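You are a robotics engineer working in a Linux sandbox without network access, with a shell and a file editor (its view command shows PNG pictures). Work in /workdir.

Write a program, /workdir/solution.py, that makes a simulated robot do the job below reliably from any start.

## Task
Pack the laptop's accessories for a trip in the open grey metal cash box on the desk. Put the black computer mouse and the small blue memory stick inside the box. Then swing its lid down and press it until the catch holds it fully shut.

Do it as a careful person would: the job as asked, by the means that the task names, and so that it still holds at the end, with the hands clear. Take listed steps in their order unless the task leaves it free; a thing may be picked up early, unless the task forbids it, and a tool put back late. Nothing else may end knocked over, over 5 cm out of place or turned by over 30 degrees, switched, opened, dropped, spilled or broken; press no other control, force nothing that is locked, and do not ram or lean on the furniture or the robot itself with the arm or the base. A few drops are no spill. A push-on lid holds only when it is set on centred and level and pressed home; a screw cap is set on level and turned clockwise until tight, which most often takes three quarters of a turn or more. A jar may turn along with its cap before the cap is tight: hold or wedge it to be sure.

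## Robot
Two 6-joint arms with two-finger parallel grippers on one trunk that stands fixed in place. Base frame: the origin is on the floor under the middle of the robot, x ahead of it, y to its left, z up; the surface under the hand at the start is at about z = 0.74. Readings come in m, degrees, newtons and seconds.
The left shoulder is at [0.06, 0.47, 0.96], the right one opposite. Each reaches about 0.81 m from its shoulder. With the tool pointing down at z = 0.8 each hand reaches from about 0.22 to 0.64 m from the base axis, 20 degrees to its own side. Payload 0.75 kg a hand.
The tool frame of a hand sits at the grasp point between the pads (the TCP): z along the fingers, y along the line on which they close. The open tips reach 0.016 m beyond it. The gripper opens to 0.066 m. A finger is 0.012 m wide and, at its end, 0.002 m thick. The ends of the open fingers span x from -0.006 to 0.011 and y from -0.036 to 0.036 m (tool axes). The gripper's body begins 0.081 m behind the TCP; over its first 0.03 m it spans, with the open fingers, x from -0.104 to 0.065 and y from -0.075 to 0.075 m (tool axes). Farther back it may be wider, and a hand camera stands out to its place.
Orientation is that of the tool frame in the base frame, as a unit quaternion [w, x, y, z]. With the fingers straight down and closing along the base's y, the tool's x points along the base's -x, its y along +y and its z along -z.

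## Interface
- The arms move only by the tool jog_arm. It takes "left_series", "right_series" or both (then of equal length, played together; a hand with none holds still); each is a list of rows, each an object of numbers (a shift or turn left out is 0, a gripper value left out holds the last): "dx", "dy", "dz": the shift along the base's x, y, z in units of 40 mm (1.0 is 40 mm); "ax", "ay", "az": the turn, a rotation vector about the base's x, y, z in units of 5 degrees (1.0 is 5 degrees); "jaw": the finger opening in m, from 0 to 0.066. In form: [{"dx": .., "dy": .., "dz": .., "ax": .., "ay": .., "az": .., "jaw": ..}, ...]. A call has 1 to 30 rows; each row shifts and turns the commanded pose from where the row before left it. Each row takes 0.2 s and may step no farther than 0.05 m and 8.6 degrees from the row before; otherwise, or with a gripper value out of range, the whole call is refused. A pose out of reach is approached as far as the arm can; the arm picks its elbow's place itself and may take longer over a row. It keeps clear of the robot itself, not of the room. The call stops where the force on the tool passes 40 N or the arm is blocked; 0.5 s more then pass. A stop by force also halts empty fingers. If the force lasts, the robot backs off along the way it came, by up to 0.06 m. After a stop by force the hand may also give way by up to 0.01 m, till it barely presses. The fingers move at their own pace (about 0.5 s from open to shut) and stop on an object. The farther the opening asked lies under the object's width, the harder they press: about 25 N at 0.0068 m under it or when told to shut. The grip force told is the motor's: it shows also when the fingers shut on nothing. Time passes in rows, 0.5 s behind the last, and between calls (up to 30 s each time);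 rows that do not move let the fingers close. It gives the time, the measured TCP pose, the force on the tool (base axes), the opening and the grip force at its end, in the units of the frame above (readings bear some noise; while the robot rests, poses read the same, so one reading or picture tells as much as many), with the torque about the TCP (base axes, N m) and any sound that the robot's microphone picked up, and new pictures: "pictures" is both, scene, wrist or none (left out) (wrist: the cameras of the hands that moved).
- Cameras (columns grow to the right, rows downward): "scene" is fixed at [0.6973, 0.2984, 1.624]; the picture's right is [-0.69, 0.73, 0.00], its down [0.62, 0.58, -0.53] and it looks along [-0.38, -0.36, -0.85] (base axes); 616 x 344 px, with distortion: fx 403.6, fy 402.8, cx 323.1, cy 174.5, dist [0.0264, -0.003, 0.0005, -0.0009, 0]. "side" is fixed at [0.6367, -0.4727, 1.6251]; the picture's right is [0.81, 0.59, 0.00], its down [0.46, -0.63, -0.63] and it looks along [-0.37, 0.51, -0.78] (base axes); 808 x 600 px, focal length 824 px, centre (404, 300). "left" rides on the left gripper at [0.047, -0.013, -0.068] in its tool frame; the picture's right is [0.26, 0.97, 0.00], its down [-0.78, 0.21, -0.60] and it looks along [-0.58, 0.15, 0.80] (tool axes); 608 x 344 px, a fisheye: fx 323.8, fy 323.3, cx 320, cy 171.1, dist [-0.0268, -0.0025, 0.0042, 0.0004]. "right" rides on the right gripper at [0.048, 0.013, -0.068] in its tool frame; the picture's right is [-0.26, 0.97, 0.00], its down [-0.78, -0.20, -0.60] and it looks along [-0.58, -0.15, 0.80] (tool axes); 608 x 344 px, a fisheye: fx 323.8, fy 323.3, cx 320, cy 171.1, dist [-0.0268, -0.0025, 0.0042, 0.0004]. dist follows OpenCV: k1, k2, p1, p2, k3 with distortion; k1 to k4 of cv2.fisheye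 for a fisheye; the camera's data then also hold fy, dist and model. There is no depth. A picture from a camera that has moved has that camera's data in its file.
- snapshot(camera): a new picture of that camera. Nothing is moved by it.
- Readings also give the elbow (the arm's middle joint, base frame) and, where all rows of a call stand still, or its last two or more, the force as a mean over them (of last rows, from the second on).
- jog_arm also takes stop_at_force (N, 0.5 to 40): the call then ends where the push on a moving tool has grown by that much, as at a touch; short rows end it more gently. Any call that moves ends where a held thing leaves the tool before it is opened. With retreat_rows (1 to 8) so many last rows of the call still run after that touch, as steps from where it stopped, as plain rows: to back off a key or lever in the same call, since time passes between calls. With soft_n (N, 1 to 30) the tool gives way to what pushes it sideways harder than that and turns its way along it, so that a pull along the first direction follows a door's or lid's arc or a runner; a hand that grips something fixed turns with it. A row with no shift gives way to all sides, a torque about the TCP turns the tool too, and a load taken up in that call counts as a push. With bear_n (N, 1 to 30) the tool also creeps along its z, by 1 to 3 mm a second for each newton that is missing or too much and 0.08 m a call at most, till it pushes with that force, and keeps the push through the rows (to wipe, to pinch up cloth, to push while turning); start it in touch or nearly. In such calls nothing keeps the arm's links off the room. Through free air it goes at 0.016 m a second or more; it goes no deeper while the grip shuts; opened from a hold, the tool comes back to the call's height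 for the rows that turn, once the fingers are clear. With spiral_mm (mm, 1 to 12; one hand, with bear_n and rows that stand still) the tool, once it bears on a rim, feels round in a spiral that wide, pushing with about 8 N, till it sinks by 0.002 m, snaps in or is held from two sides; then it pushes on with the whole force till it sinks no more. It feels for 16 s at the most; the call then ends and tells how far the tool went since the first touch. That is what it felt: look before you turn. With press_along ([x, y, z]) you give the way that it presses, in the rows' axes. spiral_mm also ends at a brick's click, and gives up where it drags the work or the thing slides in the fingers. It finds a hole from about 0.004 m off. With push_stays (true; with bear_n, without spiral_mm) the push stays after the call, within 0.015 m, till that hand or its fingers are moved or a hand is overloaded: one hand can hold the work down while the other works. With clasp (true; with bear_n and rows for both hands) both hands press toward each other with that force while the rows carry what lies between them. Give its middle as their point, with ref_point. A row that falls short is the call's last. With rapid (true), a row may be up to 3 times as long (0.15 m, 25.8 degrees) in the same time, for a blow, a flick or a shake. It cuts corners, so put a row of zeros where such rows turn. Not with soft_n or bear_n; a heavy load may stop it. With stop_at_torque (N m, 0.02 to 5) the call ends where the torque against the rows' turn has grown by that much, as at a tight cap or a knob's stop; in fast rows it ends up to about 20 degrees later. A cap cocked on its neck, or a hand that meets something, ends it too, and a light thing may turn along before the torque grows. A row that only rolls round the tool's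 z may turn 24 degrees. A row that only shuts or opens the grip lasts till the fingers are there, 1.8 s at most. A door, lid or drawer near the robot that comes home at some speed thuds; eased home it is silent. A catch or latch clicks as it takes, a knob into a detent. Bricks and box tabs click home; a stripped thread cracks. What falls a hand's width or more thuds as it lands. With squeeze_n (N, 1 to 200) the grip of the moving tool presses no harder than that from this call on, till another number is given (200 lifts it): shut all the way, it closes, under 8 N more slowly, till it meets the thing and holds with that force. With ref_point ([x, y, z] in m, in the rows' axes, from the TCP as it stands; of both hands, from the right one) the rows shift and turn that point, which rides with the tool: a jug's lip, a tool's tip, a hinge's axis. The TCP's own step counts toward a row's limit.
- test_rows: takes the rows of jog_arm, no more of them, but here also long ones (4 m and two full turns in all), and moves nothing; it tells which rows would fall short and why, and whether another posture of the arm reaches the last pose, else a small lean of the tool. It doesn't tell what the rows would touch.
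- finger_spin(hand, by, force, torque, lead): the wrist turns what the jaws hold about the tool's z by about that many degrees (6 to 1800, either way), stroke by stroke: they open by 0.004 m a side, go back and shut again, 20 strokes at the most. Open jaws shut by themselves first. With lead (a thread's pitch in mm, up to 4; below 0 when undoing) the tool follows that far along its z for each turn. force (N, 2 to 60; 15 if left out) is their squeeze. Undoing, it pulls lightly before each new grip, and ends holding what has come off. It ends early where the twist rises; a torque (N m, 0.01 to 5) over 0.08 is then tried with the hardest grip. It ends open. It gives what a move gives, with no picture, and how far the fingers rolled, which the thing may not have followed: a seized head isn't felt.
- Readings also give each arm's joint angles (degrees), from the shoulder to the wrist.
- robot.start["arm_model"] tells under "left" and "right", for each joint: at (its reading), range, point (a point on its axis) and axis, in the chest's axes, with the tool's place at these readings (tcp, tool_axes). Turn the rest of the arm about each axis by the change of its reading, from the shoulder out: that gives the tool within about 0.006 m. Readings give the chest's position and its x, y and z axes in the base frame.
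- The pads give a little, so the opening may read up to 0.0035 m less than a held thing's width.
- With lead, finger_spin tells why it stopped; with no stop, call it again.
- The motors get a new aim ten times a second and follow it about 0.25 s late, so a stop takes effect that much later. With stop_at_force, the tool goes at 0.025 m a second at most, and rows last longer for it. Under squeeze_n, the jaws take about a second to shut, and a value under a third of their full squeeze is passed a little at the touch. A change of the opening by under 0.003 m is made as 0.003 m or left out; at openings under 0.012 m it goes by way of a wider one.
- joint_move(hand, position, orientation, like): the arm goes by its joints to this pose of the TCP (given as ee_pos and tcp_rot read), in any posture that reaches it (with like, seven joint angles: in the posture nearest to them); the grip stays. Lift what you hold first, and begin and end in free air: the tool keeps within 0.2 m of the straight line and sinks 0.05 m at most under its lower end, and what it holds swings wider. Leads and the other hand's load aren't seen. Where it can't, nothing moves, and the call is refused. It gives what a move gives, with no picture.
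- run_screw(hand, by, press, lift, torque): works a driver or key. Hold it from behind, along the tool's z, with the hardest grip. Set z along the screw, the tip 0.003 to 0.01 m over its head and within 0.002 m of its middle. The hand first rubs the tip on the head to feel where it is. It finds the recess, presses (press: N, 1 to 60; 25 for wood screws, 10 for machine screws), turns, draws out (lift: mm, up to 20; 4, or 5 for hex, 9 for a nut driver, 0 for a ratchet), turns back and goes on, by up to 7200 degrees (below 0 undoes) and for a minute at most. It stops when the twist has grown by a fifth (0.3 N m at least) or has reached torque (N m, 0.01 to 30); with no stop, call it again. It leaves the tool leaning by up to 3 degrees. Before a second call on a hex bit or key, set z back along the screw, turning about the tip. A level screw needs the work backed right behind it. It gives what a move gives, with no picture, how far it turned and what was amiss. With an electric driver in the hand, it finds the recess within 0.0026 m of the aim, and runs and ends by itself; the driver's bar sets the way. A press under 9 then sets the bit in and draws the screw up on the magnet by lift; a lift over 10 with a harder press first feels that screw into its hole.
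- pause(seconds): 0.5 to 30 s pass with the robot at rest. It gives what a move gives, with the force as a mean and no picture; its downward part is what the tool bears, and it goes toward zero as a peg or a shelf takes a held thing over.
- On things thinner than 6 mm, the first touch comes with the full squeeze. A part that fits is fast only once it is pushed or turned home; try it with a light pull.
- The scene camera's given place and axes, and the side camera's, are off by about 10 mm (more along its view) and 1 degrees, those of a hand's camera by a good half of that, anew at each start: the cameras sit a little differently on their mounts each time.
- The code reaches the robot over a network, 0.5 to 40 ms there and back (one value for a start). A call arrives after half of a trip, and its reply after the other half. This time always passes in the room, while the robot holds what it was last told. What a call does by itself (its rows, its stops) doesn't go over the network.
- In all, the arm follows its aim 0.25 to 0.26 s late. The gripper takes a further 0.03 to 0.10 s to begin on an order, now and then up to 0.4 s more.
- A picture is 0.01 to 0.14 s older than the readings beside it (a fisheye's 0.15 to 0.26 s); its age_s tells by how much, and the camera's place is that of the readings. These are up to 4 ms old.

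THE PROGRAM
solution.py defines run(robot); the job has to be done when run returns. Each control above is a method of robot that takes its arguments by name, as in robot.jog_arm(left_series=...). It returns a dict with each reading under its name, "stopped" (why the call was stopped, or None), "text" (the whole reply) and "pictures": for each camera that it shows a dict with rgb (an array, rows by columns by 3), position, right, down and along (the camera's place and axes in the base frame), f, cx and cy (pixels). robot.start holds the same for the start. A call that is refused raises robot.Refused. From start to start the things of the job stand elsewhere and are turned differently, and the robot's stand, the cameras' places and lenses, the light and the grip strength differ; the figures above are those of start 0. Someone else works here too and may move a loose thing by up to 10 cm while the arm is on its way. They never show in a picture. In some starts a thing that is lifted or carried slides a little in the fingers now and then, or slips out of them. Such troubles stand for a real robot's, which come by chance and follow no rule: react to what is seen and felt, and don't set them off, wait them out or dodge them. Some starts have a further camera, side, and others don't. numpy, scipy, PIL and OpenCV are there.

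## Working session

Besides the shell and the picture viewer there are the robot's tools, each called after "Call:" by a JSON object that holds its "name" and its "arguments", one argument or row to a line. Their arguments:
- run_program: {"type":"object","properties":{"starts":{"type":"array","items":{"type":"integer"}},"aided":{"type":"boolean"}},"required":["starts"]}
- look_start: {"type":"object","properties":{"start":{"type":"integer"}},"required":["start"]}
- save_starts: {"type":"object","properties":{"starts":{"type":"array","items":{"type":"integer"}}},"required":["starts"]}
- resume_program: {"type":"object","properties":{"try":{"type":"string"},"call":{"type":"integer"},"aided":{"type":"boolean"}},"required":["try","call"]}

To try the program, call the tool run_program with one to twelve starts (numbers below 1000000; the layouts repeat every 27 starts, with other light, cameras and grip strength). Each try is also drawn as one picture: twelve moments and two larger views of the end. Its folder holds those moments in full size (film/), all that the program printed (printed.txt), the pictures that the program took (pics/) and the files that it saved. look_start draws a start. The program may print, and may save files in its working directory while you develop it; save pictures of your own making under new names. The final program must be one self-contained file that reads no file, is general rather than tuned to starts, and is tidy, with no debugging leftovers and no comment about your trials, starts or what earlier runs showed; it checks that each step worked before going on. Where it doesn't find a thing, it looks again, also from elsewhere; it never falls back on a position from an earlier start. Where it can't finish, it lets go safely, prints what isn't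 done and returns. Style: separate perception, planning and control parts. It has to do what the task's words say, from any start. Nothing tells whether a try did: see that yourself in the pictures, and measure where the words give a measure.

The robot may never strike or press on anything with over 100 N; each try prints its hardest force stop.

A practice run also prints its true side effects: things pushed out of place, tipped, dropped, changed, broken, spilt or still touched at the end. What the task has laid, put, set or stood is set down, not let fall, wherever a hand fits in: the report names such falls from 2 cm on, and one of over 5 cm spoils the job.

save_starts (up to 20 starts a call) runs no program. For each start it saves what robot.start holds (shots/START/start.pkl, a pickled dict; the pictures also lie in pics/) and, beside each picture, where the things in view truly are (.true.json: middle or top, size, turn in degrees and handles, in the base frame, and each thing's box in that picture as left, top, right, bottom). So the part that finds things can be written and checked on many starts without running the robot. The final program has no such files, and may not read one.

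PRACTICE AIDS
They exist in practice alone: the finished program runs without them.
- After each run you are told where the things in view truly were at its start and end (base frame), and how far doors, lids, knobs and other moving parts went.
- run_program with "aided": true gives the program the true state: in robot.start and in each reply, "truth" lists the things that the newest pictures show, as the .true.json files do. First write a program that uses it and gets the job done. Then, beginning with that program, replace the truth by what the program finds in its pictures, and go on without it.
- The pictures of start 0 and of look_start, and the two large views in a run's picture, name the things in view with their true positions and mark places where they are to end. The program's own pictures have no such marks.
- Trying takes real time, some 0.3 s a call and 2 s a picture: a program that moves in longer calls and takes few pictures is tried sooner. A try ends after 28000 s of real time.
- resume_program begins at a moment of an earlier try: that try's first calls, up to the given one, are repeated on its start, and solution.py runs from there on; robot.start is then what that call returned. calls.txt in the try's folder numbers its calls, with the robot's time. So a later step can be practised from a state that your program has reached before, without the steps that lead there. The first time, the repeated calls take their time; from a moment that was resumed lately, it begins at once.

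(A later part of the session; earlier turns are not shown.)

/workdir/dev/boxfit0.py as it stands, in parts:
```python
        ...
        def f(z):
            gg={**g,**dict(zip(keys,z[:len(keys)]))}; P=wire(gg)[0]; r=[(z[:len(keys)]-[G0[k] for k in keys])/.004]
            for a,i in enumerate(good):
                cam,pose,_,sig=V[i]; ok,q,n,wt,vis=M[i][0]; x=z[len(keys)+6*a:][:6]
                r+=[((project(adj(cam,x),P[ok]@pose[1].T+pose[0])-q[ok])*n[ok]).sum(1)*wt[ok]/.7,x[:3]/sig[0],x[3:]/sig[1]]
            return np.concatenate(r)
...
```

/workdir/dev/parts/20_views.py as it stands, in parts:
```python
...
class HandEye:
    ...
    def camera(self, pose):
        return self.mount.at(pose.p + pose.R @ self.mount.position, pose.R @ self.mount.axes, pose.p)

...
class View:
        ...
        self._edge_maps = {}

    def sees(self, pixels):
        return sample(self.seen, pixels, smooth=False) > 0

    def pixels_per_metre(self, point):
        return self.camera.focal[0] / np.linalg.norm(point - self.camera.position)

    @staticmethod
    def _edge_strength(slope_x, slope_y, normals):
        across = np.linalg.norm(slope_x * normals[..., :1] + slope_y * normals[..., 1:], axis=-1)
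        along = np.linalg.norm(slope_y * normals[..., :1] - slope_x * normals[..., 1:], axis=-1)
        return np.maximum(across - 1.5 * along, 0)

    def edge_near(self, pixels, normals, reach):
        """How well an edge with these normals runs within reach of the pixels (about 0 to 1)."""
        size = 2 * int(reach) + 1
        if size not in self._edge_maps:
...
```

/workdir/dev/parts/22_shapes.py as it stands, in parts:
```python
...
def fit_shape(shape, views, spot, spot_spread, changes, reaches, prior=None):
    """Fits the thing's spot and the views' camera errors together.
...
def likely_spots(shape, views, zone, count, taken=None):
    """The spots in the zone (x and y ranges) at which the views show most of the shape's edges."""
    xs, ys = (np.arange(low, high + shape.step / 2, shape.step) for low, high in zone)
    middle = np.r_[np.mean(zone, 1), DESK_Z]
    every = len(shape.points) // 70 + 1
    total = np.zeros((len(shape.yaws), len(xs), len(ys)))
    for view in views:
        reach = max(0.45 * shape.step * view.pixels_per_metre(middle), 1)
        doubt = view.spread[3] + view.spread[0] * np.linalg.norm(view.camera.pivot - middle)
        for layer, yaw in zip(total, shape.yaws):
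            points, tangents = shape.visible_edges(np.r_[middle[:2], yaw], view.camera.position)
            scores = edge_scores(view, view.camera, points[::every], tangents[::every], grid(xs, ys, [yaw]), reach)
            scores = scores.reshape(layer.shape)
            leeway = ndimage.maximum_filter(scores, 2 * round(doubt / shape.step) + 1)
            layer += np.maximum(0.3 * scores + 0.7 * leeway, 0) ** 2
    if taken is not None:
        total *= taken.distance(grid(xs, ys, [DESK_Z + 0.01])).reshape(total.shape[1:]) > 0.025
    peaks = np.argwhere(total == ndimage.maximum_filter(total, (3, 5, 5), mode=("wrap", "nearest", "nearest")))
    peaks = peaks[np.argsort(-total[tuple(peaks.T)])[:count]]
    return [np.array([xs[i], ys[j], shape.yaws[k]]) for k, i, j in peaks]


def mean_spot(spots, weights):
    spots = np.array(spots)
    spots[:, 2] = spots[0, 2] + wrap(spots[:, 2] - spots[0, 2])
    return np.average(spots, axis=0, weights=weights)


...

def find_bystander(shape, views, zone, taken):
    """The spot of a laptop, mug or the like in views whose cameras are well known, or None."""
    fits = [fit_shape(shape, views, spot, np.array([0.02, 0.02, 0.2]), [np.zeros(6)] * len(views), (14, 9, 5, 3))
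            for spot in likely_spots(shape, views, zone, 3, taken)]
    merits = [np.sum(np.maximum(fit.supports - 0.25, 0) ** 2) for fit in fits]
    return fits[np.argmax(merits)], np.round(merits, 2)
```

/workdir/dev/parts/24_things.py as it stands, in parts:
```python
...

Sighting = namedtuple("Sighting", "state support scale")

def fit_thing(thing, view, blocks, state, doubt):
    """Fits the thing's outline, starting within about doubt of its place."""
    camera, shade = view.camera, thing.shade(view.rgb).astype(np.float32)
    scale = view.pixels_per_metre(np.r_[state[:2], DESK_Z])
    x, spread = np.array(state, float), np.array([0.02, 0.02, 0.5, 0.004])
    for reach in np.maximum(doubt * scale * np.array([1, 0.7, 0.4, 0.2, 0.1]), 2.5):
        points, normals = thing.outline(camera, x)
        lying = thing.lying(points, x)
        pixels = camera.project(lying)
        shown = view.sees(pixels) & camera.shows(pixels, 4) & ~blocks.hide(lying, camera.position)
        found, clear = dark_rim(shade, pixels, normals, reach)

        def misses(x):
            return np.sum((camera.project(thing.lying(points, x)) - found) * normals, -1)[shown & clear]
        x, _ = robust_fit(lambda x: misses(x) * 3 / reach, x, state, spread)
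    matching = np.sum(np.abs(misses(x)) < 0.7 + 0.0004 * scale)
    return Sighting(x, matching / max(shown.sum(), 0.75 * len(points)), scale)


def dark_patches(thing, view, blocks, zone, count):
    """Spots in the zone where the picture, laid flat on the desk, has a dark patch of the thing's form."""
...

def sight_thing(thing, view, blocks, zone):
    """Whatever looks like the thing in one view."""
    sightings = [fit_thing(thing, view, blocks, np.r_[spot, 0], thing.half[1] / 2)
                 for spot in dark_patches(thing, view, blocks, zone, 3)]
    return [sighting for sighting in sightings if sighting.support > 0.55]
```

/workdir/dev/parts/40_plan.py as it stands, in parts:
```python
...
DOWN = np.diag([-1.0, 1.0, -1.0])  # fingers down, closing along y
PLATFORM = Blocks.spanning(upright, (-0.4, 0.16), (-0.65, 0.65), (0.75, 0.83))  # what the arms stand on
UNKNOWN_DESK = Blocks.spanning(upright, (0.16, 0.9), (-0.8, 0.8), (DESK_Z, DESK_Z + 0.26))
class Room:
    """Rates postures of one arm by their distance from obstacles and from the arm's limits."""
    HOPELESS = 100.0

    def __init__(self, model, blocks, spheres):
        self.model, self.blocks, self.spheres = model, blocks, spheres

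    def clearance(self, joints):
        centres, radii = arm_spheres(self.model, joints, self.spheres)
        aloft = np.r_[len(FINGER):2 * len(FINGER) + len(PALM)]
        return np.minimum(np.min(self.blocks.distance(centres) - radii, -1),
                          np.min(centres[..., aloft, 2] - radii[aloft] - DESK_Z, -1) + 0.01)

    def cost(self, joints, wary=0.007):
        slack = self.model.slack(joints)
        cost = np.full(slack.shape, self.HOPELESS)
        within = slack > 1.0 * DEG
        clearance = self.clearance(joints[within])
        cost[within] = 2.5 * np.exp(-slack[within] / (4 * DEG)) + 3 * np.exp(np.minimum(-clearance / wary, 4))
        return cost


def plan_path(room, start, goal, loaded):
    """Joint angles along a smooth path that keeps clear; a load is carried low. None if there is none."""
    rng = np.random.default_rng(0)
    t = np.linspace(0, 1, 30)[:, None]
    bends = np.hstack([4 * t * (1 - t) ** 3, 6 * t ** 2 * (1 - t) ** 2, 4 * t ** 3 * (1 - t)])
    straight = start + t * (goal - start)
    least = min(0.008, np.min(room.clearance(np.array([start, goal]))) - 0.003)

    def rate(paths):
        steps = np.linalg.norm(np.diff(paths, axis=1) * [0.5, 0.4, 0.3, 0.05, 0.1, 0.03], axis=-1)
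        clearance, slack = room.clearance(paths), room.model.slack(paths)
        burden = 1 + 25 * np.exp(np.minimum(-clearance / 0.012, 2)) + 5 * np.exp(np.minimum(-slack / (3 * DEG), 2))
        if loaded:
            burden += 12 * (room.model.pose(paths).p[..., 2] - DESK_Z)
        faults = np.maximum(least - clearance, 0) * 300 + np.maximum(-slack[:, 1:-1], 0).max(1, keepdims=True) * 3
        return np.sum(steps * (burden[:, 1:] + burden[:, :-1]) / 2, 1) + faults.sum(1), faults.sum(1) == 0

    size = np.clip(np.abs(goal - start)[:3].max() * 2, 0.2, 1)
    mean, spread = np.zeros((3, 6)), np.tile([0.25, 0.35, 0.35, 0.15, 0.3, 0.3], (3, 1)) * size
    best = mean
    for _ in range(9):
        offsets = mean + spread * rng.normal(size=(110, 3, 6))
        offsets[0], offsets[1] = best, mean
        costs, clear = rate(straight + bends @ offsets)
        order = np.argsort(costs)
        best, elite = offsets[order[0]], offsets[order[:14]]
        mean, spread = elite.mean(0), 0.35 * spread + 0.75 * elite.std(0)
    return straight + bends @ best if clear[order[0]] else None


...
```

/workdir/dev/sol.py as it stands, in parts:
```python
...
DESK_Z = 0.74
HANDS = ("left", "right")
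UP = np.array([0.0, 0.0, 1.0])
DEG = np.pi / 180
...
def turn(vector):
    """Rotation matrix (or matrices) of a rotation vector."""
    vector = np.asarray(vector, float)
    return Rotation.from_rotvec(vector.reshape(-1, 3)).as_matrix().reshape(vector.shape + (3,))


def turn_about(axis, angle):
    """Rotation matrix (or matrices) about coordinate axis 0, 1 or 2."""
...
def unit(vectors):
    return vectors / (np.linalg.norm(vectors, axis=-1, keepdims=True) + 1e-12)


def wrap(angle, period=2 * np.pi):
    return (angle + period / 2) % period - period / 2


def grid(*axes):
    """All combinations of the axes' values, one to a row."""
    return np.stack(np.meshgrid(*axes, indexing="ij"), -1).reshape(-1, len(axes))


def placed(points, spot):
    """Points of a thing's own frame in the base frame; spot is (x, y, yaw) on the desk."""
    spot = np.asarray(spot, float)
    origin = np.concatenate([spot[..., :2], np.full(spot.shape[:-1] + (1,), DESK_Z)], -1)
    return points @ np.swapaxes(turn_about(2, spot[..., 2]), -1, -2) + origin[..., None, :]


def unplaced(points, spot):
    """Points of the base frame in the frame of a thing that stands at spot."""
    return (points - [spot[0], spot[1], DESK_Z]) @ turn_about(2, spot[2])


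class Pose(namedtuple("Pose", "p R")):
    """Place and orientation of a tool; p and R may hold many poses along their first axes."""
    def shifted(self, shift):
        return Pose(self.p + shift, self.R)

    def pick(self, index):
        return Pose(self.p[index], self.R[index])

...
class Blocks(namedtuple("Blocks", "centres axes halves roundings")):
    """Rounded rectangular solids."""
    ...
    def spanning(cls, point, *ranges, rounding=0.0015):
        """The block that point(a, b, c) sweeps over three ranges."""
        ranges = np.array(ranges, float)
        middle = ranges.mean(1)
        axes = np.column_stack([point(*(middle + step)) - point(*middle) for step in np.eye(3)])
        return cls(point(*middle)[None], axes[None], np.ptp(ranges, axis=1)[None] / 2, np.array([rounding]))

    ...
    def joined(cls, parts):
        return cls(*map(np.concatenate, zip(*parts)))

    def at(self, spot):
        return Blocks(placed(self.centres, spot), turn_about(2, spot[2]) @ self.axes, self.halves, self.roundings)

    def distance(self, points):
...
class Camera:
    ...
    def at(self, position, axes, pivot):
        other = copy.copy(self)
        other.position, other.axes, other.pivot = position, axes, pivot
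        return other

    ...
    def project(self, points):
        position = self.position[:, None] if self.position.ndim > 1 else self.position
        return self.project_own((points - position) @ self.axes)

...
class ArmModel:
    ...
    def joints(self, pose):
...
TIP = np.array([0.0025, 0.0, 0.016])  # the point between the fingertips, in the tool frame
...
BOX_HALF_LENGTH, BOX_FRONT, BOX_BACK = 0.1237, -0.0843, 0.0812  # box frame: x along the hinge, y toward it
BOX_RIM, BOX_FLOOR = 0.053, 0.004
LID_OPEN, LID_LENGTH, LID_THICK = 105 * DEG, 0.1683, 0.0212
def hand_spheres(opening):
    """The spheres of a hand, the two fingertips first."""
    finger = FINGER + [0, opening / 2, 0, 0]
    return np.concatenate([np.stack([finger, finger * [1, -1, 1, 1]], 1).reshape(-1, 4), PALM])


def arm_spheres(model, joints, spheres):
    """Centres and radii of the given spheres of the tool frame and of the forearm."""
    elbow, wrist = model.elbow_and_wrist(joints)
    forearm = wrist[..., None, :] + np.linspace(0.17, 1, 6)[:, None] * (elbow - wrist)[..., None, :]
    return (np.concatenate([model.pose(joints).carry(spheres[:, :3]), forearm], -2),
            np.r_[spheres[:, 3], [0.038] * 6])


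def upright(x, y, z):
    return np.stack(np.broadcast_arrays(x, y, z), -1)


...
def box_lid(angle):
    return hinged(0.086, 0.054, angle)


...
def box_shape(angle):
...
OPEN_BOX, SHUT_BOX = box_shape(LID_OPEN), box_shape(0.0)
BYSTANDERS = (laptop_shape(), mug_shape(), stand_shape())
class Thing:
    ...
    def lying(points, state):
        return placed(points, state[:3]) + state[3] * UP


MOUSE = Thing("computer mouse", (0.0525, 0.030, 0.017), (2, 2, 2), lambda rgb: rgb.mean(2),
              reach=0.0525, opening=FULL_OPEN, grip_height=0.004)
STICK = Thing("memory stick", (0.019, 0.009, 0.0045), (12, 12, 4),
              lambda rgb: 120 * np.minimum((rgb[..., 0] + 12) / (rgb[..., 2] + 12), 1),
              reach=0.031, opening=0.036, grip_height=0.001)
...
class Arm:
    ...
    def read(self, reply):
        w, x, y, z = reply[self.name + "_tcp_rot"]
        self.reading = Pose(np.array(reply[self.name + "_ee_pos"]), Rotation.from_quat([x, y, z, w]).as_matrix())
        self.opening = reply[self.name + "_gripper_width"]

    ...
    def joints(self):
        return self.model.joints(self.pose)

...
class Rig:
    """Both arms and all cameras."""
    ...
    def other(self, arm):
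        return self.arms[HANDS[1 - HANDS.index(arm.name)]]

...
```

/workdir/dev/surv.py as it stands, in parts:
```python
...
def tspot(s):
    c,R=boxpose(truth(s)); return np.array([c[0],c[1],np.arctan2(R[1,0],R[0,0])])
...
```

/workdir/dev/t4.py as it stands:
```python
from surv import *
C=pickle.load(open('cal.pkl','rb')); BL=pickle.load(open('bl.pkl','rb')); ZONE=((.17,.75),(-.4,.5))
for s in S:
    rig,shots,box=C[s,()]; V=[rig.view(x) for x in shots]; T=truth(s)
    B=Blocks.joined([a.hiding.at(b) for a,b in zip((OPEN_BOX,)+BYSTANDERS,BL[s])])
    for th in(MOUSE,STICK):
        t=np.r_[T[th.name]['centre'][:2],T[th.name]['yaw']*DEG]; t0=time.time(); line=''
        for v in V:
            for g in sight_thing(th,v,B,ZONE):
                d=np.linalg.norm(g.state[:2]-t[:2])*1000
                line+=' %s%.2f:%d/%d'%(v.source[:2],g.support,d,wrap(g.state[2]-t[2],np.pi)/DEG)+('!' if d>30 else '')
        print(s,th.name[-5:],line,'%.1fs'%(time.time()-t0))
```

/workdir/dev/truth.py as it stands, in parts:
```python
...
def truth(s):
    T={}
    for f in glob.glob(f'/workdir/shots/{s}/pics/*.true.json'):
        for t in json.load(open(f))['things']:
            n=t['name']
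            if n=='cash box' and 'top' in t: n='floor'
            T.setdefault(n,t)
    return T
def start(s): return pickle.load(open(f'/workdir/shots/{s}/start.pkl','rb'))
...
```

View /tmp/a.png

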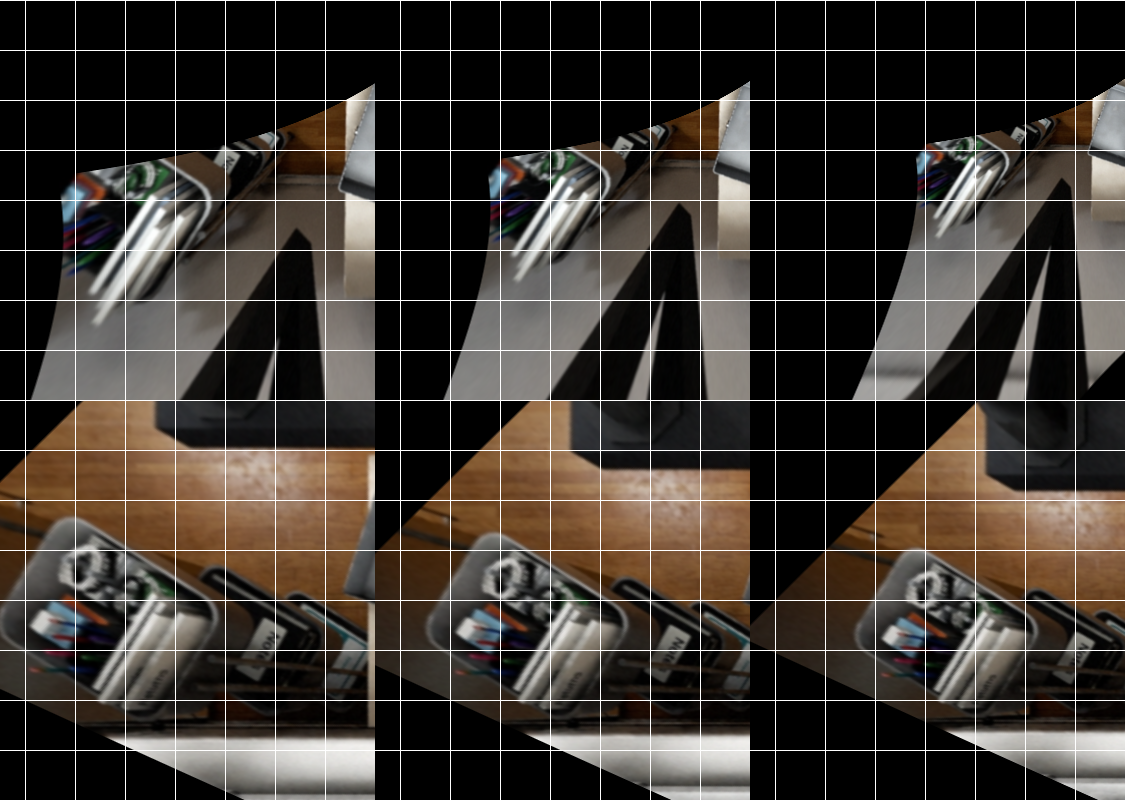

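```bash
cd /workdir/dev
python - <<'E'
p='/workdir/dev/parts/22_shapes.py'; s=open(p).read()
a=s.index('def find_bystander')
s=s[:a]+'''def find_bystander(shape, views, zone, taken):
    """The spot of a laptop, mug or the like in views whose cameras are well known, or None."""
    best, most = None, 0.3
    for spot in likely_spots(shape, views, zone, 8, taken):
        fit = fit_shape(shape, views, spot, np.array([0.02, 0.02, 0.2]), [np.zeros(6)] * len(views), (14, 9, 5, 3))
        merit = np.sum(np.maximum(fit.supports - 0.25, 0) ** 2)
        if merit > most:
            best, most = fit.spot, merit
        if most > 0.7:
            break
    return best
'''
open(p,'w').write(s)
p='/workdir/dev/parts/24_things.py'; s=open(p).read()
s=s.replace('Sighting = namedtuple("Sighting", "state support scale")','Sighting = namedtuple("Sighting", "state support doubt")')
s=s.replace('''    return Sighting(x, matching / max(shown.sum(), 0.75 * len(points)), scale)''','''    return Sighting(x, matching / max(shown.sum(), 0.75 * len(points)), view.doubt(lying[0]))''')
a=s.index('def sight_thing')
s=s[:a]+'''def find_thing(thing, views, blocks, zone, ruled_out=()):
    """The state of the thing on which the views agree best, or None."""
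    sightings = [fit_thing(thing, view, blocks, np.r_[spot, 0], thing.half[1] / 2)
                 for view in views for spot in dark_patches(thing, view, blocks, zone, 3)]
    sightings = [one for one in sightings if one.support > 0.55
                 and all(np.linalg.norm(one.state[:2] - place[:2]) > 0.025 for place in ruled_out)]
    groups = [[other for other in sightings
               if np.linalg.norm(other.state[:2] - one.state[:2]) < 0.01 + 1.5 * (one.doubt + other.doubt)]
              for one in sightings]
    merits = [sum(one.support - 0.5 for one in group) for group in groups]
    if not groups or max(merits) < 0.22:
        return None
    group = groups[np.argmax(merits)]
    return mean_spot([one.state for one in group], [one.support ** 4 / one.doubt ** 2 for one in group], np.pi)
'''
open(p,'w').write(s)
p='/workdir/dev/parts/22_shapes.py'; s=open(p).read()
s=s.replace('''def mean_spot(spots, weights):
    spots = np.array(spots)
    spots[:, 2] = spots[0, 2] + wrap(spots[:, 2] - spots[0, 2])''','''def mean_spot(spots, weights, period=2 * np.pi):
    spots = np.array(spots)
    yaw = spots[np.argmax(weights), 2]
    spots[:, 2] = yaw + wrap(spots[:, 2] - yaw, period)''')
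s=s.replace('''        doubt = view.spread[3] + view.spread[0] * np.linalg.norm(view.camera.pivot - middle)
''','').replace("round(doubt / shape.step)","round(view.doubt(middle) / shape.step)")
open(p,'w').write(s)
p='/workdir/dev/parts/20_views.py'; s=open(p).read()
s=s.replace('''    @staticmethod
    def _edge_strength''','''    def doubt(self, point):
        """About how far off this view may place a point."""
        return self.spread[3] + self.spread[0] * np.linalg.norm(point - self.camera.pivot)

    @staticmethod
    def _edge_strength''')
s+='''

def mask_blocks(mask, camera, blocks):
    """Marks where the camera sees these blocks."""
    for centre, axes, half, rounding in zip(*blocks):
        points = centre + (grid(*[np.linspace(-1, 1, 4)] * 3) * (half + rounding)) @ axes.T
        pixels = camera.project(points[unit(points - camera.position) @ camera.axes[:, 2] > 0.3])
        if len(pixels):
            cv2.fillConvexPoly(mask, cv2.convexHull(np.round(pixels).astype(np.int32)), 1)
'''
open(p,'w').write(s)
E
cat > parts/30_desk.py <<'E'


# =============================================================================
# What is known about the desk
# =============================================================================

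DESK_ZONE = ((0.17, 0.86), (-0.42, 0.55))  # x and y ranges in which things are looked for
DESK_TOP = Blocks.spanning(upright, (0.16, 0.9), (-0.8, 0.8), (DESK_Z - 0.1, DESK_Z), rounding=0)
PLATFORM = Blocks.spanning(upright, (-0.4, 0.18), (-0.65, 0.65), (0.7, 0.83))  # what the arms stand on
CLEAR_Z = DESK_Z + 0.26  # nothing on or beside a desk is taken to stand taller than this


def unexplored(x_range, y_range, top=CLEAR_Z):
    return Blocks.spanning(upright, x_range, y_range, (DESK_Z, top))


def zone_around(spot, radius):
    return tuple((middle - radius, middle + radius) for middle in spot[:2])


class Desk:
    """Where the box, the things to pack and the bystanders are."""

    def __init__(self):
        self.box, self.box_shape = None, OPEN_BOX
        self.bystanders = {}
        self.things = {}
        self.stood_on = []  # places on which a thing has been seen to lie
        self.explored = False

    def standing(self):
        return [shape.bulk.at(spot) for shape, spot in self.bystanders.items()]

    def hiding(self):
        return Blocks.joined([self.box_shape.hiding.at(self.box)] + self.standing())

    def surroundings(self, without=None):
        """All that the arms keep clear of, but for the desk top and the box."""
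        if not self.explored:
            return [PLATFORM, unexplored((0.16, 0.9), (-0.8, 0.8))]
        (low, high), farthest = DESK_ZONE[1], max([self.box[0] + 0.2] + [s[0] for s in self.bystanders.values()])
        return ([PLATFORM, unexplored((0.3, 0.9), (-0.9, low - 0.08)), unexplored((0.3, 0.9), (high, 0.9)),
                 unexplored((farthest + 0.075, 1.2), (-0.9, 0.9), top=1.6)] + self.standing()
                + [thing.bulk.at(state[:3]) for thing, state in self.things.items() if thing is not without])

    def obstacles(self, without=None):
        box = [self.box_shape.bulk.at(self.box)] if self.explored else []
        return Blocks.joined(self.surroundings(without) + box)

    def depth_in_box(self, places):
        """How far places (x, y) lie within the box's walls; below zero outside."""
        own = unplaced(upright(places[..., 0], places[..., 1], DESK_Z), self.box)
        return np.minimum(BOX_HALF_LENGTH - np.abs(own[..., 0]), BOX_BACK - np.abs(own[..., 1]))

    def is_packed(self, thing):
        return thing in self.things and self.depth_in_box(self.things[thing]) > 0.7 * thing.half[1]

    def sure_places(self, margin):
        """Places outside the box that are surely on the desk: those between the things that stand on it."""
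        corners = [placed(shape.footprint, spot)[:, :2]
                   for shape, spot in [(OPEN_BOX, self.box), *self.bystanders.items()]]
        hull = cv2.convexHull(np.vstack(corners + self.stood_on).astype(np.float32))
        places = grid(*(np.arange(low, high, 0.025) for low, high in DESK_ZONE))
        within = np.array([cv2.pointPolygonTest(hull, place.tolist(), True) > margin for place in places])
        return places[within & (self.depth_in_box(places) < 0)]
E
python - <<'E'
p='/workdir/dev/parts/40_plan.py'; s=open(p).read()
a=s.index('PLATFORM = '); b=s.index('def plan_path')
s=s[:a]+'''HOPELESS = 100.0


class Room:
    """Rates postures of one arm by their distance from obstacles and from the arm's limits.

    The ends of the fingers may come up to the blocks given as touched.
    """
    FINGER_ENDS = 6

    def __init__(self, model, spheres, blocks, touched=None):
        self.model, self.spheres, self.touched = model, spheres, touched
        self.blocks = blocks if touched else Blocks.joined([blocks, DESK_TOP])

    def clearance(self, joints):
        centres, radii = arm_spheres(self.model, joints, self.spheres)
        clearance = np.min(self.blocks.distance(centres) - radii, -1)
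        if self.touched:
            rest = self.touched.distance(centres[..., self.FINGER_ENDS:, :]) - radii[self.FINGER_ENDS:]
            clearance = np.minimum(clearance, np.min(rest, -1) + 0.008)
        return clearance

    def cost(self, joints, wary=0.007):
        slack = self.model.slack(joints)
        cost = np.full(slack.shape, HOPELESS)
        within = slack > 1.0 * DEG
        if within.any():
            cost[within] = 2.5 * np.exp(-slack[within] / (4 * DEG)) + crowding(self.clearance(joints[within]), wary)
        return cost

    def worst_cost(self, poses):
        """For many alternatives, the highest cost among a list of poses."""
        cost = np.zeros(poses[0].p.shape[:-1])
        for pose in poses:
            alive = cost < 15
            cost[alive] = np.maximum(cost[alive], self.cost(self.model.joints(pose.pick(alive))))
        return np.where(cost < 15, cost, HOPELESS)


def crowding(clearance, wary=0.007):
    return 3 * np.exp(np.minimum(-clearance / wary, 4))


def parked(model):
    """Joint angles that keep an arm beside the desk and out of the cameras' way."""
    heading = turn_about(2, np.sign(model.shoulder[1]) * 50 * DEG)
    return model.joints(Pose(model.shoulder + heading @ [0.22, 0, 0.13], heading @ DOWN))


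'''+s[b:]
s+='''

LEANS = grid(np.arange(-40, 41, 8), [-9, 0, 9]) * DEG  # about the closing line and about the thing's length
APPROACH, LIFT = 0.085, 0.075
Grasp = namedtuple("Grasp", "hand lean yaw")


def holding_pose(thing, lean, state):
    """The tool's pose on a thing that lies in this state; lean and state may hold many."""
    pitch, roll = LEANS[lean].T
    R = DOWN @ turn_about(1, pitch) @ turn_about(0, roll)
    tip_height = thing.grip_height + np.abs(np.sin(roll)) * thing.opening / 2 + np.abs(np.sin(pitch)) * 0.005
    tip = thing.half[2] * UP + R[..., 2] * ((tip_height - thing.half[2]) / R[..., 2, 2])[..., None]
    heading = turn_about(2, state[..., 2])
    origin = upright(state[..., 0], state[..., 1], DESK_Z + state[..., 3])
    return Pose(origin + (heading @ (tip - R @ TIP)[..., None])[..., 0], heading @ R)


def upward(pose):
    """The way up that keeps a thing midway between the fingers."""
    return unit(UP - pose.R[..., 1] * pose.R[..., 2:, 1])


def loaded_spheres(thing, lean):
    """The spheres of a hand with the thing in it."""
    hold = holding_pose(thing, lean, np.zeros(4))
    centres = (thing.spheres[:, :3] + DESK_Z * UP - hold.p) @ hold.R
    return np.r_[hand_spheres(2 * thing.half[1]), np.c_[centres, thing.spheres[:, 3]]]


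class MovePlanner:
    """Chooses how to take a thing and where to put it: into the box, or where a hand can take it on from."""
    RELAY = 1.2

    def __init__(self, models, desk, thing, shunned):
        self.desk, self.thing, self.obstacles = desk, thing, desk.obstacles(without=thing)
        self.rooms = {hand: Room(model, hand_spheres(thing.opening), self.obstacles, DESK_TOP)
                      for hand, model in models.items()}
        self.lean_cost = 0.5 * np.sum((LEANS / [30 * DEG, 9 * DEG]) ** 2, 1)
        inside, inside_cost = self._box_states(shunned)
        packing = {hand: self._stations(hand, inside, False) + inside_cost[:, None] for hand in HANDS}
        outside, outside_cost = self._desk_states(shunned)
        setting = {hand: self._stations(hand, outside, True) for hand in HANDS}
        taking_on = np.min([(setting[hand] + self.lean_cost + packing[hand].min(0)).min(1) for hand in HANDS], 0)
        either_end = np.repeat(taking_on.reshape(-1, 2).min(1), 2) + outside_cost + self.RELAY
        self.states = np.r_[inside, outside]
        self.onward = {hand: np.r_[packing[hand], setting[hand] + either_end[:, None]] for hand in HANDS}

    def _states(self, places, yaws, level, shunned):
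        """States with room for the thing, each next to its twin that is turned end for end, and their costs."""
        states = np.c_[np.repeat(places, len(yaws), 0), np.tile(yaws, len(places))]
        centres = placed(self.thing.spheres[:, :3], states)
        cost = crowding(self.obstacles.distance(centres).min(1) - self.thing.half[1])
        for place in shunned:
            cost += 2 * np.exp(-np.sum((states[:, :2] - place[:2]) ** 2, 1) / 0.03 ** 2)
        states = np.c_[states, np.full(len(states), level)][cost < 3]
        return (states[:, None] + [[0, 0, 0, 0], [0, 0, np.pi, 0]]).reshape(-1, 4), np.repeat(cost[cost < 3], 2)

    def _box_states(self, shunned):
        places = placed(grid(np.linspace(-0.09, 0.09, 13), np.linspace(-0.05, 0.046, 9), [0]), self.desk.box)[:, :2]
        states, cost = self._states(places, self.desk.box[2] + np.arange(0, 180, 15) * DEG, BOX_FLOOR, shunned)
        if self.thing is MOUSE:  # keeps one end of the box free for the stick
            along = unplaced(upright(states[:, 0], states[:, 1], DESK_Z), self.desk.box)[:, 0]
            cost += 15 * np.maximum(0.04 - np.abs(along), 0)
        return states, cost

    def _desk_states(self, shunned):
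        places = self.desk.sure_places(self.thing.half[0] + 0.01)
        return self._states(places, np.arange(0, 180, 30) * DEG, 0.0, shunned)

    def _stations(self, hand, states, with_approach):
        """The cost of having the hand on the thing in each state, by each lean."""
        pose = holding_pose(self.thing, np.arange(len(LEANS)), states[:, None])
        poses = [pose] + [pose.shifted(share * LIFT * upward(pose)) for share in (0.25, 0.6, 1)]
        if with_approach:
            poses += [pose.shifted(-share * APPROACH * pose.R[..., 2]) for share in (0.5, 1)]
        return self.rooms[hand].worst_cost(poses)

    def grasps(self, state, failed):
        """The ways to take the thing, best first."""
        states = state + np.array([[0, 0, 0, 0], [0, 0, np.pi, 0]])
        rated = []
        for hand in HANDS:
            costs = self._stations(hand, states, True) + self.lean_cost + self.onward[hand].min(0)
            for (end, lean), cost in np.ndenumerate(costs):
                grasp = Grasp(hand, lean, states[end, 2])
                alike = [old.hand == hand and abs(wrap(old.yaw - grasp.yaw)) < 0.5
                         and np.abs(LEANS[old.lean] - LEANS[lean]).max() < 10 * DEG for old in failed]
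                rated.append((cost + 0.5 * sum(alike), grasp))
        return [grasp for cost, grasp in sorted(rated) if cost < HOPELESS / 2]

    def destination(self, grasp):
        """The best state in which to set the thing down out of this grasp, or None."""
        costs = self.onward[grasp.hand][:, grasp.lean]
        return self.states[np.argmin(costs)] if costs.min() < HOPELESS / 2 else None


def pushing_orientations():
    """Orientations of a hand that pushes with its fingertips, and a cost that grows with their lean."""
    leans = np.r_[[[0, 0]], grid([12, 24, 36, 48], np.arange(0, 360, 30))] * DEG
    tilts = turn(leans[:, :1] * upright(np.cos(leans[:, 1]), np.sin(leans[:, 1]), 0))
    spins = turn_about(2, np.arange(0, 360, 30) * DEG) @ DOWN
    return (tilts[:, None] @ spins).reshape(-1, 3, 3), np.repeat(0.5 * (leans[:, 0] / (30 * DEG)) ** 2, len(spins))


def best_stroke(models, desk, waypoints, place_cost):
    """The hand and the poses that best take shut fingertips through the waypoints; None if none can.

    A waypoint is the tips' places (one for each alternative) and the lid's angle then.
    """
    R, lean_cost = pushing_orientations()
    surroundings, best, least = Blocks.joined(desk.surroundings()), None, HOPELESS / 2
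    poses = [Pose(placed(tips, desk.box)[:, None] - R @ TIP, np.broadcast_to(R, (len(tips),) + R.shape))
             for tips, _ in waypoints]
    for hand, model in models.items():
        rooms = [Room(model, hand_spheres(0), surroundings, box_shape(angle).bulk.at(desk.box))
                 for _, angle in waypoints]
        cost = np.max([room.worst_cost([pose]) for room, pose in zip(rooms, poses)], 0) + lean_cost + place_cost[:, None]
        if cost.min() < least:
            index, least = np.unravel_index(np.argmin(cost), cost.shape), cost.min()
            best = hand, [pose.pick(index) for pose in poses]
    return best


def plan_swing(models, desk):
    """A stroke that comes down behind the open lid and pushes it over until it sinks by its own weight."""
    along, out = np.linspace(-0.09, 0.09, 7), 0.135
    behind = box_lid(LID_OPEN)(along, out, LID_THICK + 0.055)
    arc = [(box_lid(angle)(along, out, LID_THICK + 0.014), angle) for angle in np.linspace(LID_OPEN, 45 * DEG, 5)]
    return best_stroke(models, desk, [(behind + 0.03 * UP, LID_OPEN), (behind, LID_OPEN)] + arc, 30 * along ** 2)


def plan_press(models, desk):
    """A stroke down onto the lowered lid, near its catch and beside its handle."""
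    along, out = grid(np.linspace(-0.09, 0.09, 7), [0.115, 0.13, 0.145]).T
    top = box_lid(0.0)(along, out, LID_THICK)
    return best_stroke(models, desk, [(top + 0.05 * UP, 0.0), (top, 0.0), (top - 0.025 * UP, 0.0)],
                       60 * along ** 2 + 12 * (0.145 - out))
'''
open(p,'w').write(s)
E
python build.py; cat > t7.py <<'E'
from surv import *
from truth import start
class R: pass
r=R(); r.start=start(0); rig=Rig(r); M={h:a.model for h,a in rig.arms.items()}
EN={2:[.557,.242],22:[.457,.242],13:[.507,.342],16:[.507,.292]}
def tdesk(s):
    T=truth(s); d=Desk(); d.box=tspot(s); d.explored=True
    e=None
    for ss in (s,s+27):
        if ss<40 and 'laptop enter key' in truth(ss): e=np.array(truth(ss)['laptop enter key']['centre'][:2])
    if e is None: e=np.array(EN.get(s,[.507,.292]))
    for sh,o in zip(BYSTANDERS,([-.022,.12],[.227,-.104],[.195,-.267])): d.bystanders[sh]=np.r_[e+o,-np.pi/2]
    for th in(MOUSE,STICK): d.things[th]=np.r_[T[th.name]['centre'][:2],T[th.name]['yaw']*DEG,0]; d.stood_on.append(d.things[th][:2])
    return d
if __name__=='__main__':
  for s in map(int,sys.argv[1:]) if len(sys.argv)>1 else range(27):
    d=tdesk(s); line=''; t0=time.time()
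    for th in(MOUSE,STICK):
        line+=' | '+th.name[-5:]
        for k in range(3):
            P=MovePlanner(M,d,th,[]); G=P.grasps(d.things[th],[])
            if not G: line+=' NONE'; break
            g=G[0]; st=d.things[th].copy(); st[2]=g.yaw; to=P.destination(g)
            c1=P._stations(g.hand,st[None],True)[0,g.lean]; c2=P._stations(g.hand,to[None],False)[0,g.lean]
            A,B=holding_pose(th,g.lean,st),holding_pose(th,g.lean,to); m=M[g.hand]
            path=plan_path(Room(m,loaded_spheres(th,g.lean),P.obstacles),m.joints(A.shifted(LIFT*upward(A))),m.joints(B.shifted(LIFT*upward(B))),True)
            d.things[th]=to; line+=' %s(%d,%d) %.1f/%.1f z%s'%(g.hand[0],*np.round(LEANS[g.lean]/DEG),c1,c2,'XX' if path is None else '%.2f'%m.pose(path).p[:,2].max())
            if d.is_packed(th): break
    for f in(plan_swing,plan_press):
        b=f(M,d); line+=' | '+('NONE' if b is None else '%s %d sl%d'%(b[0][0],np.arccos(-b[1][0].R[2,2])/DEG+.5,min(M[b[0]].slack(M[b[0]].joints(p)) for p in b[1])/DEG))
    print(s,line,'%.0fs'%(time.time()-t0),flush=True)
E
(python t7.py $(seq 0 13) > /tmp/o1 2>&1 & python t7.py $(seq 14 26) > /tmp/o2 2>&1; wait; cat /tmp/o1 /tmp/o2)
```

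```text
0  | mouse l(-8,-9) 0.2/0.2 z0.86 r(-32,0) 0.6/0.3 z0.94 | stick r(-8,0) 1.5/0.1 z0.93 | l 24 sl11 | r 0 sl36 11s
1  | mouse l(24,0) 0.1/0.4 z0.89 | stick l(16,0) 0.1/0.8 z0.87 | r 24 sl21 | l 12 sl14 9s
2  | mouse l(24,-9) 0.4/0.7 z0.88 | stick l(0,0) 0.0/0.0 z0.83 r(-24,0) 0.6/0.9 z0.87 | r 24 sl17 | r 12 sl8 9s
3  | mouse l(-16,0) 0.0/0.3 z0.89 | stick l(24,0) 0.2/0.3 z0.87 | r 24 sl17 | r 0 sl19 12s
4  | mouse r(-24,0) 0.6/0.2 z0.88 | stick r(16,0) 0.2/0.0 z0.86 | r 12 sl16 | r 0 sl28 13s
5  | mouse l(-8,-9) 0.2/0.5 z1.04 | stick l(16,0) 0.1/0.0 z0.83 r(-16,0) 0.3/0.1 z0.87 | l 24 sl7 | r 0 sl36 13s
6  | mouse l(-16,-9) 1.1/0.5 z0.88 | stick r(-16,0) 0.6/0.1 z0.88 | r 24 sl10 | r 0 sl20 11s
7  | mouse l(32,0) 0.4/0.9 z0.89 | stick l(0,0) 0.0/0.0 z0.83 r(-16,0) 0.1/0.1 z0.87 | r 24 sl20 | r 0 sl14 16s
8  | mouse l(24,9) 0.5/0.9 z0.89 | stick l(-8,0) 0.4/0.4 z0.83 r(-24,0) 2.5/0.2 z0.87 | r 24 sl19 | r 0 sl16 11s
9  | mouse l(-16,9) 0.1/0.4 z0.88 | stick l(16,9) 0.0/0.6 z0.87 | r 24 sl12 | l 12 sl12 9s
10  | mouse l(8,9) 3.9/0.3 z0.87 l(32,0) 0.3/0.8 z0.89 | stick r(16,9) 0.9/0.1 z0.87 | l 24 sl6 | r 0 sl33 14s
11  | mouse l(-16,0) 0.0/0.5 z0.87 | stick l(24,-9) 0.2/0.8 z0.88 | r 24 sl11 | r 0 sl34 12s
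12  | mouse r(-24,9) 0.3/0.2 z0.89 | stick r(16,9) 0.2/0.1 z0.87 | r 24 sl10 | r 0 sl18 8s
13  | mouse l(16,0) 0.1/0.2 z0.88 | stick l(8,0) 0.0/0.5 z0.87 | r 24 sl15 | l 0 sl13 4s
14  | mouse r(32,9) 0.2/0.2 z0.88 | stick l(-8,0) 0.0/0.0 z0.83 r(-8,0) 0.1/0.1 z0.87 | r 36 sl8 | r 0 sl19 10s
15  | mouse l(-8,0) 0.1/0.0 z0.84 r(-8,0) 0.1/0.1 z0.88 | stick r(-8,9) 0.9/0.0 z0.87 | r 24 sl9 | r 0 sl19 14s
16  | mouse l(-8,0) 0.0/0.3 z0.88 | stick l(8,0) 0.0/0.5 z0.87 | r 24 sl15 | r 0 sl23 11s
17  | mouse l(24,0) 0.2/1.0 z0.89 | stick r(0,-9) 1.4/0.1 z0.87 | r 24 sl8 | r 12 sl16 11s
18  | mouse l(-16,0) 0.1/0.3 z0.88 | stick l(-32,0) 0.2/0.9 z0.87 | r 24 sl8 | r 0 sl35 12s
19  | mouse l(24,0) 0.0/0.6 z0.89 | stick l(32,0) 0.0/0.9 z0.87 | r 24 sl18 | r 0 sl14 11s
20  | mouse l(-16,0) 0.2/0.4 z0.88 | stick r(8,0) 0.2/0.1 z0.86 | r 36 sl7 | r 0 sl26 9s
21  | mouse r(0,9) 0.4/0.1 z0.89 | stick r(0,-9) 0.2/0.0 z0.87 | r 24 sl26 | r 0 sl29 13s
22  | mouse l(-8,-9) 3.4/0.8 z0.92 | stick l(16,-9) 0.4/4.3 z0.95 | l 24 sl10 | r 0 sl35 8s
23  | mouse l(-8,0) 0.2/0.0 z0.84 r(0,0) 0.1/0.1 z0.88 | stick r(-16,9) 0.3/0.1 z0.87 | r 24 sl25 | r 0 sl16 15s
24  | mouse r(-16,-9) 0.2/0.1 z0.89 | stick r(-8,-9) 0.2/0.1 z0.87 | l 48 sl2 | r 0 sl35 10s
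25  | mouse l(-16,0) 0.0/0.3 z0.88 | stick l(32,0) 0.3/1.7 z0.87 | r 48 sl9 | r 0 sl26 11s
26  | mouse l(-16,0) 0.1/0.2 z0.88 | stick l(-16,0) 0.0/0.2 z0.87 | r 24 sl16 | l 0 sl17 11s
```

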